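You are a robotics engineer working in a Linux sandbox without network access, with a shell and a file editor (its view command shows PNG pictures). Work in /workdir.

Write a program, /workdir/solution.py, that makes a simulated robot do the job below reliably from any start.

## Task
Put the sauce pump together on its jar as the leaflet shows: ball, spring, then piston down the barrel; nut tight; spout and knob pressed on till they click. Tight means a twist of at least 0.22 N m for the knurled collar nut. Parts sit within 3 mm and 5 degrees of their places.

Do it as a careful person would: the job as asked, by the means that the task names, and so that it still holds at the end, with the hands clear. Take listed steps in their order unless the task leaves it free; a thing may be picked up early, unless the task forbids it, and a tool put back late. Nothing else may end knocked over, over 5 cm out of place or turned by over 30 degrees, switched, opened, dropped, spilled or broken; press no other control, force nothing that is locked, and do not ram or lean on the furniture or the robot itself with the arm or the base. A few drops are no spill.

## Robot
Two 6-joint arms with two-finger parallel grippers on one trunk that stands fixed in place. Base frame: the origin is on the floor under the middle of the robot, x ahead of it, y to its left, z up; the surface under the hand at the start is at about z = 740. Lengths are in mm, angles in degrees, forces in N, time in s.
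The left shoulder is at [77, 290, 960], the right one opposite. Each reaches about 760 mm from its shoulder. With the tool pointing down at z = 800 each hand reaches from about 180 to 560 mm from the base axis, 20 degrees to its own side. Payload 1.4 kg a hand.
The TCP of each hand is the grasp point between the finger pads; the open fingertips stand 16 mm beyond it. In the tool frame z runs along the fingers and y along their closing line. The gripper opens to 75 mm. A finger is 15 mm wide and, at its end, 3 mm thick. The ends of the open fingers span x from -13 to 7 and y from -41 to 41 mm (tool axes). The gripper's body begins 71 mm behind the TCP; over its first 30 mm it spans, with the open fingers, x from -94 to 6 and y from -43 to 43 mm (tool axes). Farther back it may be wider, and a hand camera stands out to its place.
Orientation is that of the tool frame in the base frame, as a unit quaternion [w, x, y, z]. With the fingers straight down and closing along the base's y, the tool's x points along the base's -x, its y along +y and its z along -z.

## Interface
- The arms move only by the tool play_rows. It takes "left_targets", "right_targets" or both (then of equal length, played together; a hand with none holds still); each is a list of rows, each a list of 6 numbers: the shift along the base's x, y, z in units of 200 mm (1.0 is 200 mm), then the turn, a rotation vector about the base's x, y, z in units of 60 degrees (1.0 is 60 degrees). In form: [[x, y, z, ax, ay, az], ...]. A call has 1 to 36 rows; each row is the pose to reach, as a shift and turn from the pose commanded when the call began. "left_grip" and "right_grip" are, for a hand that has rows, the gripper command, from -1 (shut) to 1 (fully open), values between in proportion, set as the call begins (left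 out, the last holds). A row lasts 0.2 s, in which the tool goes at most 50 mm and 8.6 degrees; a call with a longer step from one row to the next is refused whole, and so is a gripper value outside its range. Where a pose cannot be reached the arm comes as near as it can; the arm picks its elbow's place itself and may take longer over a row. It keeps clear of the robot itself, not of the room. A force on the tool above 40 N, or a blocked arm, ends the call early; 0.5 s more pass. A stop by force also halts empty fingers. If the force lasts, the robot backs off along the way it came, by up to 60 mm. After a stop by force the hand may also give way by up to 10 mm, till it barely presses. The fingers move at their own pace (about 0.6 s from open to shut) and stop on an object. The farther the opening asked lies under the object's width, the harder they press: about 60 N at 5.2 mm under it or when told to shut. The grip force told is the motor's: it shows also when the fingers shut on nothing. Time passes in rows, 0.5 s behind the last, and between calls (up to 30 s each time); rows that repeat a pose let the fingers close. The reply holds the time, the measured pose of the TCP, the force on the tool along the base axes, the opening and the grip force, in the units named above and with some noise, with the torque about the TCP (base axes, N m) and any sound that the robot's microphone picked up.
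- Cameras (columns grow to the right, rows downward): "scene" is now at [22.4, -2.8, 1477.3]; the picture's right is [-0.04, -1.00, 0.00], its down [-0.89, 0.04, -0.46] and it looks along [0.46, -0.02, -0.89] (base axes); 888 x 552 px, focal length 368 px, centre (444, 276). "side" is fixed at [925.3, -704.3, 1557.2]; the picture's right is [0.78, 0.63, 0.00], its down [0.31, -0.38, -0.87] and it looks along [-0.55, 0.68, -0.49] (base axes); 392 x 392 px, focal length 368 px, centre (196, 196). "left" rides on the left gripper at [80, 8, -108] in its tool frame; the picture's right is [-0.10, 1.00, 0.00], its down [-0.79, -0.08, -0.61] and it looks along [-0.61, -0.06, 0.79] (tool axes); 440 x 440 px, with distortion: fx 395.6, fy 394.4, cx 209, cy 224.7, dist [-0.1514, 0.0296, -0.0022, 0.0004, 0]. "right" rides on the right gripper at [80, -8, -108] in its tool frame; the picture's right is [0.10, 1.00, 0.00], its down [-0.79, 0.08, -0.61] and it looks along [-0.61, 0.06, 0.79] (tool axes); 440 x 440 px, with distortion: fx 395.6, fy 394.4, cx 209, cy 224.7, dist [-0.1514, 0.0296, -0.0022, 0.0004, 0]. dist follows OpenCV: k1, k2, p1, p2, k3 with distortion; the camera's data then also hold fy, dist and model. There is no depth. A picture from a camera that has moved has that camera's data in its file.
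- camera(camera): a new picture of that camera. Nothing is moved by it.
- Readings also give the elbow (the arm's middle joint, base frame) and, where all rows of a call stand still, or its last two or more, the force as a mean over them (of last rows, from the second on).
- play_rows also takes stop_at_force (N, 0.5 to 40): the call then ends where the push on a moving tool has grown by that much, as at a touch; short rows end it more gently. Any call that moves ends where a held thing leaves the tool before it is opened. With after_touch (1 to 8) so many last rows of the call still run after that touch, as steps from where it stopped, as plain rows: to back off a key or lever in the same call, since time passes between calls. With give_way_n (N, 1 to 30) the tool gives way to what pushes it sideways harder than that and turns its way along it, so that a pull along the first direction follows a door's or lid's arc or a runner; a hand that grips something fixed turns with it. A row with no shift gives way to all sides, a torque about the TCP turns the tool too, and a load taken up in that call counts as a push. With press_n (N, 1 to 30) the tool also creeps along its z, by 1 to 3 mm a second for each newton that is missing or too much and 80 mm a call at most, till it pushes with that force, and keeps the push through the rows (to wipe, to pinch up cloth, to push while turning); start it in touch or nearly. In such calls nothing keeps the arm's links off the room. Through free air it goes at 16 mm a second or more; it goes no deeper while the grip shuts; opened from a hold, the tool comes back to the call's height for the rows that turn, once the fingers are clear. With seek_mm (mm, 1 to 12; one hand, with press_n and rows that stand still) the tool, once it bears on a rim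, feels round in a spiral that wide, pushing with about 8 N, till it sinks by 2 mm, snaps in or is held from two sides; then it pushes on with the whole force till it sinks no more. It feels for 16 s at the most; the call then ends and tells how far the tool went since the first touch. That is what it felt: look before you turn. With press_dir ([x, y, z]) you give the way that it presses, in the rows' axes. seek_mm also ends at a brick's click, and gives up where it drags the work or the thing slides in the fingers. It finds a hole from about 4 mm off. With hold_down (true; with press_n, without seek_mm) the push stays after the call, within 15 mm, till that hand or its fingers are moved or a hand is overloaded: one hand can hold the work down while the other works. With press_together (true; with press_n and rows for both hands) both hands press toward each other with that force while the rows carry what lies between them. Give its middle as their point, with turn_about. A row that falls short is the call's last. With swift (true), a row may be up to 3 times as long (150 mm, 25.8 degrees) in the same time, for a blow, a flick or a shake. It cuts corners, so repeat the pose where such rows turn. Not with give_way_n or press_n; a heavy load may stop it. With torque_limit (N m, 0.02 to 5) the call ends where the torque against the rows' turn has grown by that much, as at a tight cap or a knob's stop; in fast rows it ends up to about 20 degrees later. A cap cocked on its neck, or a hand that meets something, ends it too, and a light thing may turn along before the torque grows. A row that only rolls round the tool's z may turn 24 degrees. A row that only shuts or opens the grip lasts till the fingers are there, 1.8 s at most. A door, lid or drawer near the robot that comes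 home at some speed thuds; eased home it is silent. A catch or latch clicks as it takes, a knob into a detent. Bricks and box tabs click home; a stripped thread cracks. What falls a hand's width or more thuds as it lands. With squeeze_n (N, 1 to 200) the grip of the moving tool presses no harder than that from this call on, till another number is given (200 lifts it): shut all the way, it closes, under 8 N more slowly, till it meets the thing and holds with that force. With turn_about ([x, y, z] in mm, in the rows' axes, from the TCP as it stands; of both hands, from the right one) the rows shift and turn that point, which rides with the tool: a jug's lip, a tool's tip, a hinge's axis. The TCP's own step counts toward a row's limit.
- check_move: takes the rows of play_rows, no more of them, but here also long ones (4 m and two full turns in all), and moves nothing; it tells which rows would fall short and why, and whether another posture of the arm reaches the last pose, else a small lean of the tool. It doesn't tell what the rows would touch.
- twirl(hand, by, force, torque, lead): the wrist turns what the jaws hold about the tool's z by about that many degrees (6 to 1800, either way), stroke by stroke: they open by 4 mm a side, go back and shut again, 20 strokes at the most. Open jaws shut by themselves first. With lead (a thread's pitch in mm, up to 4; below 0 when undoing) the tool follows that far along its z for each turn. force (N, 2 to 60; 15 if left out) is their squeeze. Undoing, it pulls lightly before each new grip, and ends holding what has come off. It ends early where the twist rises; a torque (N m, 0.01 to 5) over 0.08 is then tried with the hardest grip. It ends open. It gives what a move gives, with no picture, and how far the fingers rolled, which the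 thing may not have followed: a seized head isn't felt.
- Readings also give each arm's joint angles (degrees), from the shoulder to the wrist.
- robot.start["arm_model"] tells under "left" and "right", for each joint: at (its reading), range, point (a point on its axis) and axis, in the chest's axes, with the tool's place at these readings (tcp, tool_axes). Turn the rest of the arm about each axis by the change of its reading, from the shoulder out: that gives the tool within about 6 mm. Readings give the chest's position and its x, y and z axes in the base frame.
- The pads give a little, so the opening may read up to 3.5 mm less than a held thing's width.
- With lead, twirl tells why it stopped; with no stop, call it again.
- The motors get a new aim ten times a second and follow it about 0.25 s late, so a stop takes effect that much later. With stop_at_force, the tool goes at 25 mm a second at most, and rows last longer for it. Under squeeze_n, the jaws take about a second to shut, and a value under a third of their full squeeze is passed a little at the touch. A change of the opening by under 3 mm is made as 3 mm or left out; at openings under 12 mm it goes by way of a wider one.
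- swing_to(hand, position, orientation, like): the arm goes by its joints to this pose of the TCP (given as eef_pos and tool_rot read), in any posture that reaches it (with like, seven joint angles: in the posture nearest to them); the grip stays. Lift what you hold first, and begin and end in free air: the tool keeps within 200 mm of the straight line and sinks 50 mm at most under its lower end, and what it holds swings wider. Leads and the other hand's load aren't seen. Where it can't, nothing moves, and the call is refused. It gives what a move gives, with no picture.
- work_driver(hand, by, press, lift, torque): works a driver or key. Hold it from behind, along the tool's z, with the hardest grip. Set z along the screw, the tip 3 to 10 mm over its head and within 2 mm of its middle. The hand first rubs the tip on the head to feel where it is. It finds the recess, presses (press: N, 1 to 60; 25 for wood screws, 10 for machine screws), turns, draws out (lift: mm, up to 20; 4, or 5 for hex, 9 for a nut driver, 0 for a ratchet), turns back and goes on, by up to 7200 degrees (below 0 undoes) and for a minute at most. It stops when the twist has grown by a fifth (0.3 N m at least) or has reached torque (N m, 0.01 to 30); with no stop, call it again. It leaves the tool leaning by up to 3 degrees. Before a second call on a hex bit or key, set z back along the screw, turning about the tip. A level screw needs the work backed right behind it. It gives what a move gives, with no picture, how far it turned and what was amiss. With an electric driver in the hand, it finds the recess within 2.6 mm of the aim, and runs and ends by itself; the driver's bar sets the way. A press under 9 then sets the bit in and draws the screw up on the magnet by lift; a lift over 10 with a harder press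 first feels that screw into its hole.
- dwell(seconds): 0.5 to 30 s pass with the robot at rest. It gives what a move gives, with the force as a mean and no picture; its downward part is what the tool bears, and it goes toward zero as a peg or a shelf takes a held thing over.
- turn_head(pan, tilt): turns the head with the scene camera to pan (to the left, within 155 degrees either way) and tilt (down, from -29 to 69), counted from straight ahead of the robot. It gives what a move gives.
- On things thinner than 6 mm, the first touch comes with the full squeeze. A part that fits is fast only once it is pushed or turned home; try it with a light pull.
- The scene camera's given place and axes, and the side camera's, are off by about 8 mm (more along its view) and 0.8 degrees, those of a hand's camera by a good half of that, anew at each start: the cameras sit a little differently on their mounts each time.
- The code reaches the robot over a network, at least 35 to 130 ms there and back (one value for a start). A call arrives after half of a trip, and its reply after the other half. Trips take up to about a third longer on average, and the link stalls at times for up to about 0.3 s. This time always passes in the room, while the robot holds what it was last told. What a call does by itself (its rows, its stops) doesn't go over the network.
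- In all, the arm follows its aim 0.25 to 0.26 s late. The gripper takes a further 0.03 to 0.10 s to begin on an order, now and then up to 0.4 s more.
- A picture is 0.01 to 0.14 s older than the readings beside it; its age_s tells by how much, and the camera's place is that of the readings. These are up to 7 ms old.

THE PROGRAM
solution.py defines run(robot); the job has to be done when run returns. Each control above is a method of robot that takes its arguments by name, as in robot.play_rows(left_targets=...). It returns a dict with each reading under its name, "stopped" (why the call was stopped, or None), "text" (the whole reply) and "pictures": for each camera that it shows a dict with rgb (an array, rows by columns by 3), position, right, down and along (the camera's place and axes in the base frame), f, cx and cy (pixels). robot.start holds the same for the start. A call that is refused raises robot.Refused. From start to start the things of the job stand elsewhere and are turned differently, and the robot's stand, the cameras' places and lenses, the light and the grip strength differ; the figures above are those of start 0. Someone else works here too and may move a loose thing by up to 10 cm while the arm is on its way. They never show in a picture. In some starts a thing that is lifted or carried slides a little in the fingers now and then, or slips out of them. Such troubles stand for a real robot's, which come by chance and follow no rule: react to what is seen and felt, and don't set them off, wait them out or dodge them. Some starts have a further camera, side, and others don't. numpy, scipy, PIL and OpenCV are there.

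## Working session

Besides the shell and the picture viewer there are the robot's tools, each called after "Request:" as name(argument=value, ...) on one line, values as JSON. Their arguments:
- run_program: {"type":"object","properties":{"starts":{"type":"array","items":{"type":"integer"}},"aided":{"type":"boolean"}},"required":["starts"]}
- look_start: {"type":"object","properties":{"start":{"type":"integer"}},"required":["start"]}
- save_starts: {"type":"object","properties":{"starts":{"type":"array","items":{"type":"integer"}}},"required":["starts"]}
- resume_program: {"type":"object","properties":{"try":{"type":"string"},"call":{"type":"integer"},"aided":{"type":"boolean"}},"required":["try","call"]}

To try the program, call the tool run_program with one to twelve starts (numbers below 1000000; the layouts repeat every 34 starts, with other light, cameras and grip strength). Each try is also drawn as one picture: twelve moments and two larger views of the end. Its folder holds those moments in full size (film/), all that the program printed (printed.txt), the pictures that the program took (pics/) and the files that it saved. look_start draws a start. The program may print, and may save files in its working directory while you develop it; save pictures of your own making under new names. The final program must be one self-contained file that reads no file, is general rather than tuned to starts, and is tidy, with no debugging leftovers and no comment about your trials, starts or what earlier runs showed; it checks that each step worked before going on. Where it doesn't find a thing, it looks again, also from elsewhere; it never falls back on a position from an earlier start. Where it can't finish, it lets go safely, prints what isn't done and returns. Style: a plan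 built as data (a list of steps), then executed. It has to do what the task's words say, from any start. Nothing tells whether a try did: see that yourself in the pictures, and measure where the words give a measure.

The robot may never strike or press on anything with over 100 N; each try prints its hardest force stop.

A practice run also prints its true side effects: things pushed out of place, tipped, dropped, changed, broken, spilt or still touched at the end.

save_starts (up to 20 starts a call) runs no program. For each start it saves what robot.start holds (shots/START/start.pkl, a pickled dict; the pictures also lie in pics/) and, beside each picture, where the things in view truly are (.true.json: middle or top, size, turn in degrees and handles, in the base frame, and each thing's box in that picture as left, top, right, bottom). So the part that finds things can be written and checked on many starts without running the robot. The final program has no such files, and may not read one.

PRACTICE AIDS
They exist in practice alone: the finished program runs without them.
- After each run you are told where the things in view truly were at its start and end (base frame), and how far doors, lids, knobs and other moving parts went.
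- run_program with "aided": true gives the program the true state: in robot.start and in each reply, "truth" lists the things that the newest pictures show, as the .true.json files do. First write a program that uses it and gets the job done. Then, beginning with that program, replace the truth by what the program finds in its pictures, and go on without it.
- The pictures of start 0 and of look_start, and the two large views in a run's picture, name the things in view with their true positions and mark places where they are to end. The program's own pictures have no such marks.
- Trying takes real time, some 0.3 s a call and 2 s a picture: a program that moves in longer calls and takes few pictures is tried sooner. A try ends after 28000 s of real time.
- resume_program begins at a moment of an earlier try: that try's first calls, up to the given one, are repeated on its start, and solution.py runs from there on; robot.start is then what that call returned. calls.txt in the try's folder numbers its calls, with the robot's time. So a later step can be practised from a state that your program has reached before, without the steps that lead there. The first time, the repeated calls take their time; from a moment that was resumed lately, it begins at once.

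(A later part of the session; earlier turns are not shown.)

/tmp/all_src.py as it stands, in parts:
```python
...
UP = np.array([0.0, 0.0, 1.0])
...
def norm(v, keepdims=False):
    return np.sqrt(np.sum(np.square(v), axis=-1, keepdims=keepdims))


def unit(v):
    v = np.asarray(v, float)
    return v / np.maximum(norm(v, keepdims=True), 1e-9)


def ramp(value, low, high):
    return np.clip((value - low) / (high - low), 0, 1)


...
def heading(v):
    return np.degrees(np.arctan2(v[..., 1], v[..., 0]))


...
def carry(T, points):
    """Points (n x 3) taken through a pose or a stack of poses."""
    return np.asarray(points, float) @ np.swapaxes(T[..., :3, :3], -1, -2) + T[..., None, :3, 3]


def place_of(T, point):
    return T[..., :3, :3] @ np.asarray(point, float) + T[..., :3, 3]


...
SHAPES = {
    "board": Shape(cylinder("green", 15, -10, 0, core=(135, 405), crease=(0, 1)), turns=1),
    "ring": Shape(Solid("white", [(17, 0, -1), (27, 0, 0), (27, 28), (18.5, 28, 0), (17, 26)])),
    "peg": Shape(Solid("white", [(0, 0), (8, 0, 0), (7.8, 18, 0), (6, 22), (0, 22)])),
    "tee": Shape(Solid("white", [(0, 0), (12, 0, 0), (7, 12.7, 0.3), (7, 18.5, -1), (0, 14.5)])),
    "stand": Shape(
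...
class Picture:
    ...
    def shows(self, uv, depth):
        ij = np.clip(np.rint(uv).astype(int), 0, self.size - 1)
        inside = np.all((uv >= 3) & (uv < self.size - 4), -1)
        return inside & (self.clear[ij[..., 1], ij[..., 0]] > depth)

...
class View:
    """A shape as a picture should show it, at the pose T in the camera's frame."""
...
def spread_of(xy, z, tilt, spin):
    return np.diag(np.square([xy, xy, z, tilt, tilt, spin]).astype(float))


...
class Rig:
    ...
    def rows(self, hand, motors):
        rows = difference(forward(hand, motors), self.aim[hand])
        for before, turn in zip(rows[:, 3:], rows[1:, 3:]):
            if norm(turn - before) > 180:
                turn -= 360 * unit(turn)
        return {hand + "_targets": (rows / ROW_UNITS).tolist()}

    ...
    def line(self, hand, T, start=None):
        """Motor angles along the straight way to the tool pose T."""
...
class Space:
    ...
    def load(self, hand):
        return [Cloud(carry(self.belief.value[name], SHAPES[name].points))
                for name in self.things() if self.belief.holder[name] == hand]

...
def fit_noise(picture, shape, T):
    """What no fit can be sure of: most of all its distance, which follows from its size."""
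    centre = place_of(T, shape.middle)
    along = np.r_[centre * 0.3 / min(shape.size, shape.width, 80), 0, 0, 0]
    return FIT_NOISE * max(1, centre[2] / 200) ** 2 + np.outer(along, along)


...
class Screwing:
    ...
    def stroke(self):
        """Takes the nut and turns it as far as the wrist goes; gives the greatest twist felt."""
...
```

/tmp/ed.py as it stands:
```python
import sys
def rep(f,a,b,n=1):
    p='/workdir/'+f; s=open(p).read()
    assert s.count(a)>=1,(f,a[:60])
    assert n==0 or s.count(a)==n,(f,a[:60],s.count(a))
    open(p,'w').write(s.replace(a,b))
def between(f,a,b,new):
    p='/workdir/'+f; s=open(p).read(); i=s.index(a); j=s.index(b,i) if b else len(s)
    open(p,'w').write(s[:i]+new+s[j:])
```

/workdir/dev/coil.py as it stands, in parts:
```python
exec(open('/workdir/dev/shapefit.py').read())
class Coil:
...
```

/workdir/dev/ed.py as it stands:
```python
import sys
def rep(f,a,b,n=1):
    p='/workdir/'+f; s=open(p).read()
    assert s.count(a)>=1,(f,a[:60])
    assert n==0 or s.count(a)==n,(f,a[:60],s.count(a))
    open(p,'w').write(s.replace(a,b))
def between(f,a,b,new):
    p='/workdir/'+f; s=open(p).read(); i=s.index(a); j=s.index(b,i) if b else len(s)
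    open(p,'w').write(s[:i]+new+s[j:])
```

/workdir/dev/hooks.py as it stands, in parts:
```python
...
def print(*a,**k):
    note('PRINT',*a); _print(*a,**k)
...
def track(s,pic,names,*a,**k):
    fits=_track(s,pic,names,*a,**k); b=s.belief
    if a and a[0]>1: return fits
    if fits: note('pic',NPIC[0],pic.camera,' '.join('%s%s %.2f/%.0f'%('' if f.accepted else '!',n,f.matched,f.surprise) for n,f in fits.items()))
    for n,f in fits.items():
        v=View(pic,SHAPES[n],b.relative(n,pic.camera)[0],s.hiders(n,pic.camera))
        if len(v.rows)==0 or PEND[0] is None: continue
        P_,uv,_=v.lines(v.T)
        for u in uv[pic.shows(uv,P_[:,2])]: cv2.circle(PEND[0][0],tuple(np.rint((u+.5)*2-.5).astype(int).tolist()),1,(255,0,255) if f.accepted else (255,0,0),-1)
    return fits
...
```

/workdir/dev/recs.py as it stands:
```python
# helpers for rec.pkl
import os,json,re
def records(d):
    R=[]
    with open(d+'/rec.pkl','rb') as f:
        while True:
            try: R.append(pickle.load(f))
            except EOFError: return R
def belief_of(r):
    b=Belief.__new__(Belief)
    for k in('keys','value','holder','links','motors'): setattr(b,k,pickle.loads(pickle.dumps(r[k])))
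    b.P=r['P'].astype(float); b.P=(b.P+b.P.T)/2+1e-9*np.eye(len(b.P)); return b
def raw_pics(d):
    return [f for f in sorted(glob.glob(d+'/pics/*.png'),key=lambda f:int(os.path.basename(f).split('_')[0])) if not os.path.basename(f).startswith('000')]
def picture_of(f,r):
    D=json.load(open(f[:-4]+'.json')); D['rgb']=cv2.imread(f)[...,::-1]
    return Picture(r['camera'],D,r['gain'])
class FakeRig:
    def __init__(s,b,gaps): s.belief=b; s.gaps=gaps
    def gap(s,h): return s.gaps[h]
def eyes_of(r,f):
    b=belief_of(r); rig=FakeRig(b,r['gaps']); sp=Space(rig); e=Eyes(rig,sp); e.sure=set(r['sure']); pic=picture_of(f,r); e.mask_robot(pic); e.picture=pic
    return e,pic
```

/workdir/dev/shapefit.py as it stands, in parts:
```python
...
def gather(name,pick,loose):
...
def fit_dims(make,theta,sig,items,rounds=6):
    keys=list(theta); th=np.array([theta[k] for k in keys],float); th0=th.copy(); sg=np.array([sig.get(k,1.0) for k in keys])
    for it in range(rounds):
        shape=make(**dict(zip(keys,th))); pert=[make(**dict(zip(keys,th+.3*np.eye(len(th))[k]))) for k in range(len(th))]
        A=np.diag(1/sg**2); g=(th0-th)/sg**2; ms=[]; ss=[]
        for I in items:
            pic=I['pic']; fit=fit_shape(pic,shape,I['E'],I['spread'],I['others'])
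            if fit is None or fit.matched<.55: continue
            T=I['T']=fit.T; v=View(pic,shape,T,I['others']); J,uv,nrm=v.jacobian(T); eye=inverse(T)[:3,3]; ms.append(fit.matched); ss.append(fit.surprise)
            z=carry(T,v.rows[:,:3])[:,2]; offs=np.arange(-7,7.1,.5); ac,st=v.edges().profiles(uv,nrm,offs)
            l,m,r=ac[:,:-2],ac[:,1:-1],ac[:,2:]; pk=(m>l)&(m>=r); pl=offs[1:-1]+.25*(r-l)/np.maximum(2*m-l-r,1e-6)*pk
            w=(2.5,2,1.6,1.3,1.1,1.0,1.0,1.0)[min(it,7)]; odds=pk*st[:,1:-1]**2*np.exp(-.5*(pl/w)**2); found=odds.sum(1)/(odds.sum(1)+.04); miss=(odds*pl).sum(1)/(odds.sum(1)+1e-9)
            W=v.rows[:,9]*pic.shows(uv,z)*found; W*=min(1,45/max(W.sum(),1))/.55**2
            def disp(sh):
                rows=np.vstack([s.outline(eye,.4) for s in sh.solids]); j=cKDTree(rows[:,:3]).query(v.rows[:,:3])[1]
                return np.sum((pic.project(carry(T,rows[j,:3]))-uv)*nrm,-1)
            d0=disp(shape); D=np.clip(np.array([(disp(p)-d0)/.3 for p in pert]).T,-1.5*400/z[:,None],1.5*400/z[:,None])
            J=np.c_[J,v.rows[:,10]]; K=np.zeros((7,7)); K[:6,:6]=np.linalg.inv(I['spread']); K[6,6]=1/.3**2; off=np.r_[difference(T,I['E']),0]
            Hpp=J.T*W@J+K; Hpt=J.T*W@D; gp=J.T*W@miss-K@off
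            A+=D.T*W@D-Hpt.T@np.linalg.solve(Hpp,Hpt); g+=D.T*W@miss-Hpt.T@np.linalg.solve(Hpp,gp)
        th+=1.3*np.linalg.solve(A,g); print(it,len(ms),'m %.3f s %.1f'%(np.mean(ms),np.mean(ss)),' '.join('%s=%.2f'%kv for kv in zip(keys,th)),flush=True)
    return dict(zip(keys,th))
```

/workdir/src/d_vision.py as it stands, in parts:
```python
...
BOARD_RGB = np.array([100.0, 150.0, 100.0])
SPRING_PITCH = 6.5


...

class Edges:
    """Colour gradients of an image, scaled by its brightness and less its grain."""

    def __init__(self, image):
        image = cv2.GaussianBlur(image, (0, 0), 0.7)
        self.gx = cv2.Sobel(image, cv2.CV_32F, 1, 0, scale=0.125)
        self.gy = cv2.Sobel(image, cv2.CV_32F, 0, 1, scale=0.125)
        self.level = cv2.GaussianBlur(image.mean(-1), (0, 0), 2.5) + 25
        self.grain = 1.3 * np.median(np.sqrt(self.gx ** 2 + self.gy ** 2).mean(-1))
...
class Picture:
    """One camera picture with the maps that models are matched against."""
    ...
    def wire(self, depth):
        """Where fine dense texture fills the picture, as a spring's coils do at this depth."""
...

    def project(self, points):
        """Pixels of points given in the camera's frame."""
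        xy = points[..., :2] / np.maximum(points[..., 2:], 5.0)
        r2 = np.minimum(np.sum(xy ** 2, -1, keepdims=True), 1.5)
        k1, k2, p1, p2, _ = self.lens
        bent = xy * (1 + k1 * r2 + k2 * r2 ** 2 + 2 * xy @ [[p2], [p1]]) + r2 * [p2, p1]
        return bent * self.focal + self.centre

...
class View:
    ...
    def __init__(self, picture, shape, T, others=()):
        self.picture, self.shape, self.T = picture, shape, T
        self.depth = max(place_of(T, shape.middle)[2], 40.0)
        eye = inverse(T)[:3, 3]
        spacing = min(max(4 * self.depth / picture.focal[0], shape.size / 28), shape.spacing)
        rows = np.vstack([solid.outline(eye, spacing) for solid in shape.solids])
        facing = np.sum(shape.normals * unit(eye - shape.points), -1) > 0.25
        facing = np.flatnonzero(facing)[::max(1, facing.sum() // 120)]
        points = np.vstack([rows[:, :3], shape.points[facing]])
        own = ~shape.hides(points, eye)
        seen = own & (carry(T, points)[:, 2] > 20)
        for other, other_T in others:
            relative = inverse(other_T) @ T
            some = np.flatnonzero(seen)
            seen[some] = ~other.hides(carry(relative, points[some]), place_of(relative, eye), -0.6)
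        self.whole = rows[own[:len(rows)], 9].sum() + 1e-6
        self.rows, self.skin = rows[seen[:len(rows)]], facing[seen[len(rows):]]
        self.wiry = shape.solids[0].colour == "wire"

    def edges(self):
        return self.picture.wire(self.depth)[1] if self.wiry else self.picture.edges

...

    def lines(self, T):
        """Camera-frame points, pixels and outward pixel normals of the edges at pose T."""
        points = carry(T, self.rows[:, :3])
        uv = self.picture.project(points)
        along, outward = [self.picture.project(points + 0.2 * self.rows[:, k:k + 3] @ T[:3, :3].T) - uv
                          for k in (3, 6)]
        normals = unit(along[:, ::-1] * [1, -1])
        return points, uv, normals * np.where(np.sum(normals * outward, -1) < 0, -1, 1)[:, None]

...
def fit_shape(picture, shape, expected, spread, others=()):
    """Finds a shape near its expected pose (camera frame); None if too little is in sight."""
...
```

View /workdir/v/a.png

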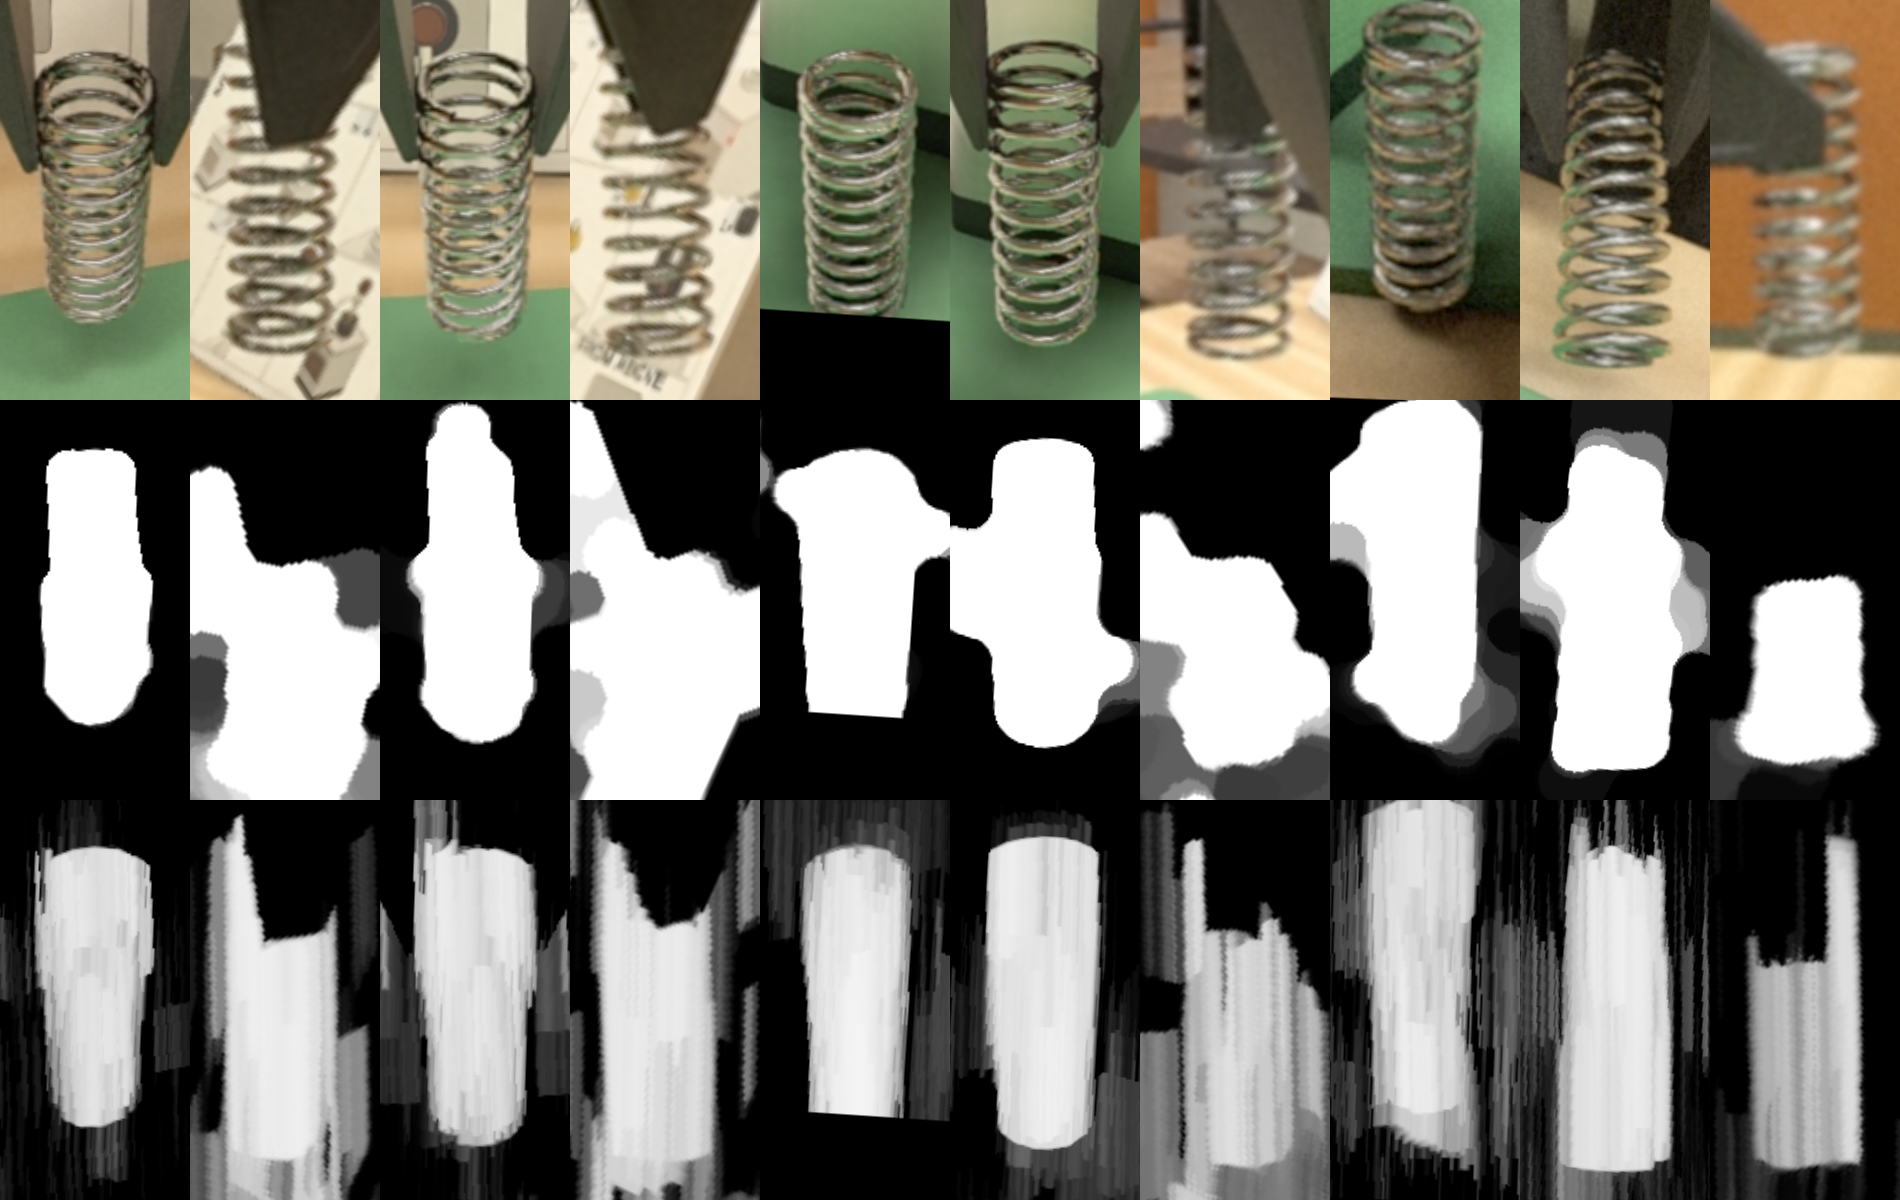

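```bash
cd /workdir && python3 - <<'EOF'
exec(open('/workdir/dev/ed.py').read())
rep('src/d_vision.py','''class Edges:''','''def stroke(step):
    """A kernel that is a line as long as the step."""
    end = np.ceil(np.abs(step) / 2 - 0.3).astype(int) * np.sign(step).astype(int)
    size = np.abs(end).max()
    return cv2.line(np.zeros((2 * size + 1,) * 2, np.uint8), (size - end).tolist(), (size + end).tolist(), 1)


class Edges:''')
rep('src/d_vision.py','''    def project(self, points):''','''    def coils(self, step):
        """Where stripes follow each other by this step in pixels, as a spring's coils do from close by."""
        key = int(round(norm(step))), int(round(heading(step) / 4)) % 45
        if key not in self.wires:
            e, (x, y) = self.edges, unit(step).astype(np.float32)
            across = norm(e.gx * x + e.gy * y) - 0.3 * norm(e.gy * x - e.gx * y) - e.grain
            stripes = np.sqrt(np.maximum(across, 0) / e.level).astype(np.float32)
            stripes = cv2.morphologyEx(stripes, cv2.MORPH_CLOSE, stroke(CL * step))
            stripes = cv2.morphologyEx(stripes, cv2.MORPH_OPEN, stroke(3 * step))
            stripes = cv2.morphologyEx(stripes, cv2.MORPH_OPEN, stroke(0.8 * step[::-1] * [1, -1]))
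            dense = ramp(stripes, LO, HI).astype(np.float32)
            self.wires[key] = dense, Edges(np.dstack([150 + AMP * dense] * 3))
        return self.wires[key]

    def project(self, points):''')
rep('src/d_vision.py','SPRING_PITCH = 6.5','SPRING_PITCH = 6.5\nCL, LO, HI, AMP = 1.0, 0.2, 0.42, 100')
between('src/d_vision.py','        self.wiry = shape','    def lines(','''        self.wiry, self.edges = shape.solids[0].colour == "wire", picture.edges
        if self.wiry:
            step = np.diff(picture.project(carry(T, [shape.middle, shape.middle + SPRING_PITCH * UP])), axis=0)[0]
            self.wire, self.edges = picture.coils(step) if norm(step) > 4.5 else picture.wire(self.depth)

    def colour(self, name):
        return self.wire if name == "wire" else self.picture.colours[name]

''')
rep('src/d_vision.py','.edges().','.edges.',2)
rep('dev/shapefit.py','.edges().','.edges.')
EOF
cat > /tmp/t0.py <<'EOF'
exec(open('/workdir/dev/shapefit.py').read())
items=gather('spring',lambda o:True,spread_of(1.2,1.5,1.2,0))
for I in items: p=I['pic']; p.colours={}; p.edges.maps=None; p.wires={}; I['others']=[(n,T) for s,T in I['others'] for n in SHAPES if SHAPES[n] is s]
pickle.dump(items,open('/tmp/items.pkl','wb'))
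EOF
python3 /tmp/t0.py; cat > /tmp/t.py <<'EOF'
exec(open('/workdir/dev/shapefit.py').read())
items=pickle.load(open('/tmp/items.pkl','rb')); sh=SHAPES['spring']
def test(tag):
    R={}
    for I in items:
        pic=I['pic']; pic.wires={}; o=I['o']
        f=fit_shape(pic,sh,I['E'],I['spread']+fit_noise(pic,sh,I['E']),[(SHAPES[n],T) for n,T in I['others']]); I['fit']=f
        if f and f.share>.25:
            d=place_of(f.T,sh.middle)-place_of(I['E'],sh.middle); v=unit(place_of(f.T,sh.middle))
            R.setdefault((o[3],o[4]<200),[]).append((f.matched,f.matched>.55,f.surprise,norm(d-v*(d@v)),d@v,d@f.T[:3,2]))
        pic.wires={}
    print(tag)
    for k,v in sorted(R.items()): print('   ',k,len(v),'m,ok,s,lat,depth,axial',np.mean(v,0),'sd depth %.1f'%np.std(np.array(v)[:,4]))
keep=Picture.coils; Picture.coils=lambda s,st: s.wire(SPRING_PITCH*s.focal[0]/norm(st)*.8); test('old'); Picture.coils=keep
for CL,LO,HI,AMP in ((1,.2,.42,100),(1,.12,.35,100),(1,.1,.55,100),(.8,.15,.4,100)): test((CL,LO,HI,AMP))
EOF
time python3 /tmp/t.py
```

```text
old
    ('None', np.False_) 15 m,ok,s,lat,depth,axial [ 0.71  0.87  2.6   1.06 -0.42 -0.12] sd depth 2.0
    ('None', np.True_) 22 m,ok,s,lat,depth,axial [ 0.68  0.82  2.71  1.29 -0.07  0.02] sd depth 1.1
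    ('other', np.False_) 24 m,ok,s,lat,depth,axial [ 0.32  0.08  1.45  1.38 -0.97 -0.  ] sd depth 0.7
    ('own', np.True_) 33 m,ok,s,lat,depth,axial [ 0.5   0.39  5.91  1.42 -0.93 -0.43] sd depth 2.3
(1, 0.2, 0.42, 100)
    ('None', np.False_) 14 m,ok,s,lat,depth,axial [ 0.72  0.93  4.44  1.91 -0.13 -0.07] sd depth 2.4
    ('None', np.True_) 22 m,ok,s,lat,depth,axial [ 0.61  0.59  6.16  1.97  1.56 -0.76] sd depth 2.9
    ('other', np.False_) 24 m,ok,s,lat,depth,axial [ 0.7   0.92  3.23  2.55  1.42 -1.75] sd depth 2.2
    ('own', np.True_) 33 m,ok,s,lat,depth,axial [0.62 0.7  5.09 1.4  0.72 0.01] sd depth 2.3
(1, 0.12, 0.35, 100)
    ('None', np.False_) 14 m,ok,s,lat,depth,axial [ 0.79  0.93  3.71  1.34 -2.1   0.59] sd depth 3.4
    ('None', np.True_) 22 m,ok,s,lat,depth,axial [ 0.7   0.91  3.91  1.37  0.49 -0.71] sd depth 3.1
    ('other', np.False_) 24 m,ok,s,lat,depth,axial [ 0.72  0.96  2.61  2.29  0.09 -0.61] sd depth 1.6
    ('own', np.True_) 33 m,ok,s,lat,depth,axial [ 0.69  0.82  5.59  1.44  0.24 -0.08] sd depth 2.5
(1, 0.1, 0.55, 100)
    ('None', np.False_) 14 m,ok,s,lat,depth,axial [ 0.78  0.93  3.01  1.47 -0.79  0.79] sd depth 2.5
    ('None', np.True_) 22 m,ok,s,lat,depth,axial [ 0.69  0.86  3.61  1.56  0.87 -0.72] sd depth 3.1
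    ('other', np.False_) 24 m,ok,s,lat,depth,axial [ 0.71  1.    2.49  2.33  0.52 -0.83] sd depth 1.1
    ('own', np.True_) 33 m,ok,s,lat,depth,axial [0.68 0.82 5.2  1.38 0.72 0.05] sd depth 2.1
(0.8, 0.15, 0.4, 100)
    ('None', np.False_) 14 m,ok,s,lat,depth,axial [ 0.76  0.93  6.71  2.34 -0.8  -0.07] sd depth 3.3
    ('None', np.True_) 22 m,ok,s,lat,depth,axial [ 0.63  0.68  4.75  1.68  1.35 -0.9 ] sd depth 3.2
    ('other', np.False_) 24 m,ok,s,lat,depth,axial [ 0.73  1.    2.52  2.32  0.78 -0.65] sd depth 1.7
    ('own', np.True_) 33 m,ok,s,lat,depth,axial [0.65 0.79 5.03 1.02 0.57 0.35] sd depth 2.8
real	1m40.481s
user	1m35.539s
sys	0m5.075s
```

```bash
cd /workdir && cat > /tmp/t.py <<'EOF'
exec(open('/workdir/dev/shapefit.py').read())
items=pickle.load(open('/tmp/items.pkl','rb')); sh=SHAPES['spring']; rows=[]; CL,LO,HI,AMP=1,.1,.55,100
for I in items[int(sys.argv[1])::5][:20]:
    pic=I['pic']; oth=[(SHAPES[n],T) for n,T in I['others']]
    f=fit_shape(pic,sh,I['E'],I['spread']+fit_noise(pic,sh,I['E']),oth)
    if not f: continue
    T=f.T; c=place_of(T,32*UP); rad=42*pic.focal[0]/c[2]; a=pic.project(c+T[:3,2])-pic.project(c); uv=pic.project(c); v=View(pic,sh,T,oth)
    M=cv2.getRotationMatrix2D(tuple(uv.tolist()),float(heading(a)+90),150/rad); M[:,2]+=np.array([95,150])-uv
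    ims=[cv2.warpAffine(im.astype(np.uint8),M,(190,300)) for im in ((255*(pic.rgb/255)**.7),np.dstack([255*v.wire]*3))]
    P_,u,_=v.lines(T)
    for p in u[pic.shows(u,P_[:,2])]@M[:,:2].T+M[:,2]:
        for im in ims: cv2.circle(im,tuple(np.rint(p).astype(int).tolist()),1,(255,0,255),-1)
    cv2.putText(ims[1],'%s %.2f/%.0f'%(I['o'][3],f.matched,f.surprise),(2,14),0,.5,(255,255,0),1); rows.append(np.vstack(ims))
rows+=[rows[0]*0]*(20-len(rows))
cv2.imwrite('v/a.png',np.vstack([np.hstack(rows[:10]),np.hstack(rows[10:])])[...,::-1])
EOF
python3 /tmp/t.py 1
```

```text
(no output)
```

View /workdir/v/a.png

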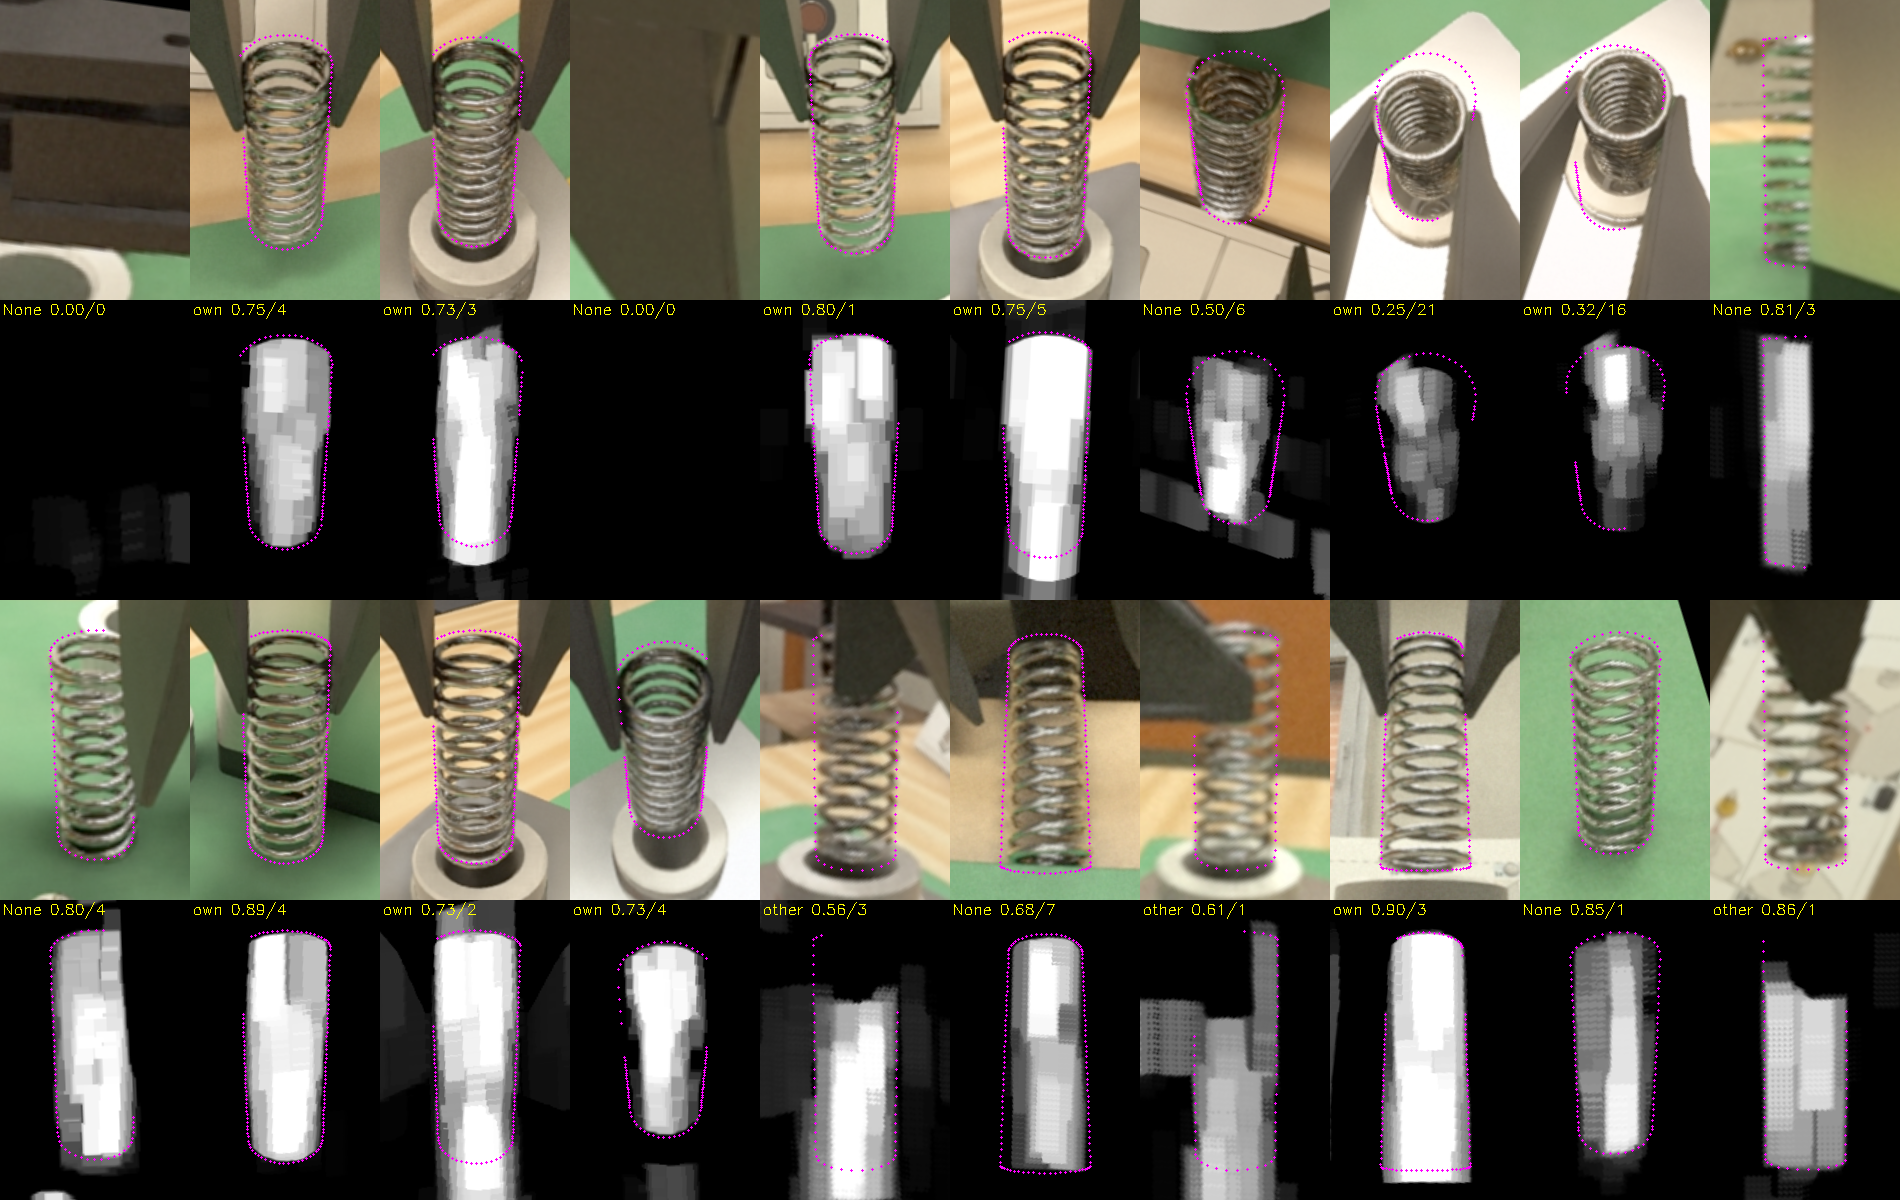

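```bash
cd /workdir && ls && wc -l src/*.py && cat build.sh && cat dev/hooks.py
```

```text
build.sh
dev
final.py
log.txt
montage.py
pics
runs
shots
solution.py
src
start0
tr.py
v
   214 src/a_math.py
   207 src/b_shapes.py
    63 src/c_parts.py
   120 src/c_robot.py
   344 src/d_vision.py
   178 src/e_belief.py
   144 src/f_rig.py
   155 src/g_space.py
   161 src/h_eyes.py
   215 src/h_find.py
   240 src/h_scout.py
   351 src/i_grasp.py
   341 src/j_hands.py
   148 src/k_job.py
  2881 total
#!/bin/bash
# usage: build.sh [extra dev files]
cd /workdir; cat src/*.py "$@" > solution.py

# ---- dev hooks
import time,pickle,traceback
np.set_printoptions(precision=1,suppress=True,linewidth=200)
SH={'sauce pump jar':'jar','pump lid':'lid','pump barrel':'barrel','steel valve ball':'ball','pump spring':'spring','pump piston':'piston','yellow guide bush':'bush','knurled collar nut':'nut','pump spout':'spout','brown pump knob':'knob','green pump board':'board','sauce pump leaflet':'leaflet'}
LOG=open('log.txt','w'); TRUTH={}; NPIC=[0]; NCALL=[0]; T0=time.time(); STEP0=[0]; LIMIT=170
def note(*a):
    _print('[%d]'%NCALL[0],*[round(float(x),2) if isinstance(x,(float,np.floating)) else x for x in a],file=LOG,flush=True)
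_print=print
def print(*a,**k):
    note('PRINT',*a); _print(*a,**k)
class Spy:
    def __init__(s,robot): s.r=robot; s.start=robot.start; s.Refused=robot.Refused; s.see(robot.start)
    def see(s,r):
        for t in r.get('truth') or []: TRUTH[SH.get(t['name'],t['name'])]=t
    def __getattr__(s,n):
        def f(**k):
            if NCALL[0]-STEP0[0]>LIMIT: raise RuntimeError('watchdog')
            NCALL[0]+=1; r=getattr(s.r,n)(**k); s.see(r)
            if n=='check_move' and 'fall short' in r['text']: note('CHECK',r['text'][:160].replace('\n',' '))
            if n not in('camera','check_move','turn_head'):
                if r.get('stopped') or n!='play_rows' or 'out of reach' in r['text'] or 'sound' in r['text'] or 'hear' in r['text']:
                    note('REPLY',n,r.get('stopped'),' | '.join(l for l in r['text'].split('\n') if not l.startswith(('left_','right_','chest','head','time_s','stops so','left joints','right joints')))[:300])
            return r
        return f
PEND=[None]
def flush():
    if PEND[0] is None: return
    im,name,txt=PEND[0]; PEND[0]=None
    if 'scene' not in name: im=np.ascontiguousarray(im[::-1,::-1])
    cv2.imwrite(name,im[...,::-1],[cv2.IMWRITE_JPEG_QUALITY,80])
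_shoot=Eyes.shoot
def shoot(s,camera):
    flush(); NPIC[0]+=1; PEND[0]=None; pic=_shoot(s,camera); b=s.belief
    with open('rec.pkl','ab') as f: pickle.dump(dict(n=NPIC[0],camera=camera,keys=b.keys,value=b.value,holder=b.holder,links=b.links,motors=b.motors,P=b.P.astype(np.float32),sure=s.sure,gain=pic.gain,gaps={h:s.rig.gap(h) for h in BASES}),f)
    im=cv2.resize((255*(pic.rgb/255)**.75).astype(np.uint8),None,fx=2,fy=2,interpolation=cv2.INTER_CUBIC)
    m=cv2.resize((pic.clear<9e3).astype(np.uint8),None,fx=2,fy=2,interpolation=cv2.INTER_NEAREST); im[(m>0)&(cv2.erode(m,np.ones((3,3)))==0)]=(0,255,255)
    PEND[0]=(im,'o%03d_%s.jpg'%(NPIC[0],camera),[]); return pic
Eyes.shoot=shoot
_track=Eyes.track
def track(s,pic,names,*a,**k):
    fits=_track(s,pic,names,*a,**k); b=s.belief
    if a and a[0]>1: return fits
    if fits: note('pic',NPIC[0],pic.camera,' '.join('%s%s %.2f/%.0f'%('' if f.accepted else '!',n,f.matched,f.surprise) for n,f in fits.items()))
    for n,f in fits.items():
        v=View(pic,SHAPES[n],b.relative(n,pic.camera)[0],s.hiders(n,pic.camera))
        if len(v.rows)==0 or PEND[0] is None: continue
        P_,uv,_=v.lines(v.T)
        for u in uv[pic.shows(uv,P_[:,2])]: cv2.circle(PEND[0][0],tuple(np.rint((u+.5)*2-.5).astype(int).tolist()),1,(255,0,255) if f.accepted else (255,0,0),-1)
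    return fits
Eyes.track=track
def tell(b,names):
    for n in names:
        if n in TRUTH and n in b.value: t=TRUTH[n]; T=b.where(n); note('TRUTH',n,t['centre'],t['foot_top_z'],'yaw',t['yaw'],'tilt',t.get('tilt'),'belief',place_of(T,SHAPES[n].middle),T[2,3],heading(T[:3,0])+90,tilt_of(T))
def checkpoint(job,k):
    rig=job.rig; r,pic=rig.robot,job.eyes.picture; rig.robot=job.eyes.picture=None
    rig.reply={a:v for a,v in rig.reply.items() if a not in('pictures','truth')}
    D=lambda o,skip:{a:v for a,v in o.__dict__.items() if a not in skip}
    links=('rig','belief','space','eyes','planner','scout','finder','robot')
    S={a:D(o,links) for a,o in dict(job=job,rig=rig,belief=job.belief,eyes=job.eyes,scout=job.scout,space=job.space).items()}
    S['job']={**S['job'],'fitted':list(job.fitted),'held':None,'grasp':None}
    pickle.dump((k,NPIC[0],S),open('cp%02d_%d.pkl'%(k,NCALL[0]),'wb')); rig.robot=r; job.eyes.picture=pic
def restore(robot,f):
    NCALL[0]=int(f.split('_')[-1][:-4]); spy=Spy(robot); spy.start=pickle.load(open('/workdir/shots/%d/start.pkl'%(int(f.split('start')[1].split('/')[0])%34),'rb'))
    job=Job(spy); k,NPIC[0],S=pickle.load(open(f,'rb'))
    for a,o in dict(job=job,rig=job.rig,belief=job.belief,eyes=job.eyes,scout=job.scout,space=job.space).items(): o.__dict__.update(S[a])
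    job.fitted={s.part:s.seat for s in PLAN[:k] if s.part}
    return job,k
RESUME=None; UNTIL=UNTIL2=99
def run(robot):
    res=RESUME and robot.start['time_s']>3
    job,k=restore(robot,RESUME) if res else (Job(Spy(robot)),0)
    try:
        for number,step in enumerate(PLAN):
            if number<k or number>=(UNTIL2 if res else UNTIL): continue
            STEP0[0]=NCALL[0]; note('#### STEP',number,step.text,'t',job.rig.reply['time_s'],'real',round(time.time()-T0))
            if not carry_out(job,step):
                job.give_up(); print('not done: from',step.text); return
            tell(job.belief,[step.part] if step.part else PARTS if number==0 else [])
            checkpoint(job,number+1)
        print('The pump is together.' if number<UNTIL or res else 'stopped early')
    except Exception:
        note('CRASH',traceback.format_exc()[-900:]); _print('CRASH')
    finally: flush(); note('END t',job.rig.reply['time_s'],'real',round(time.time()-T0))
```

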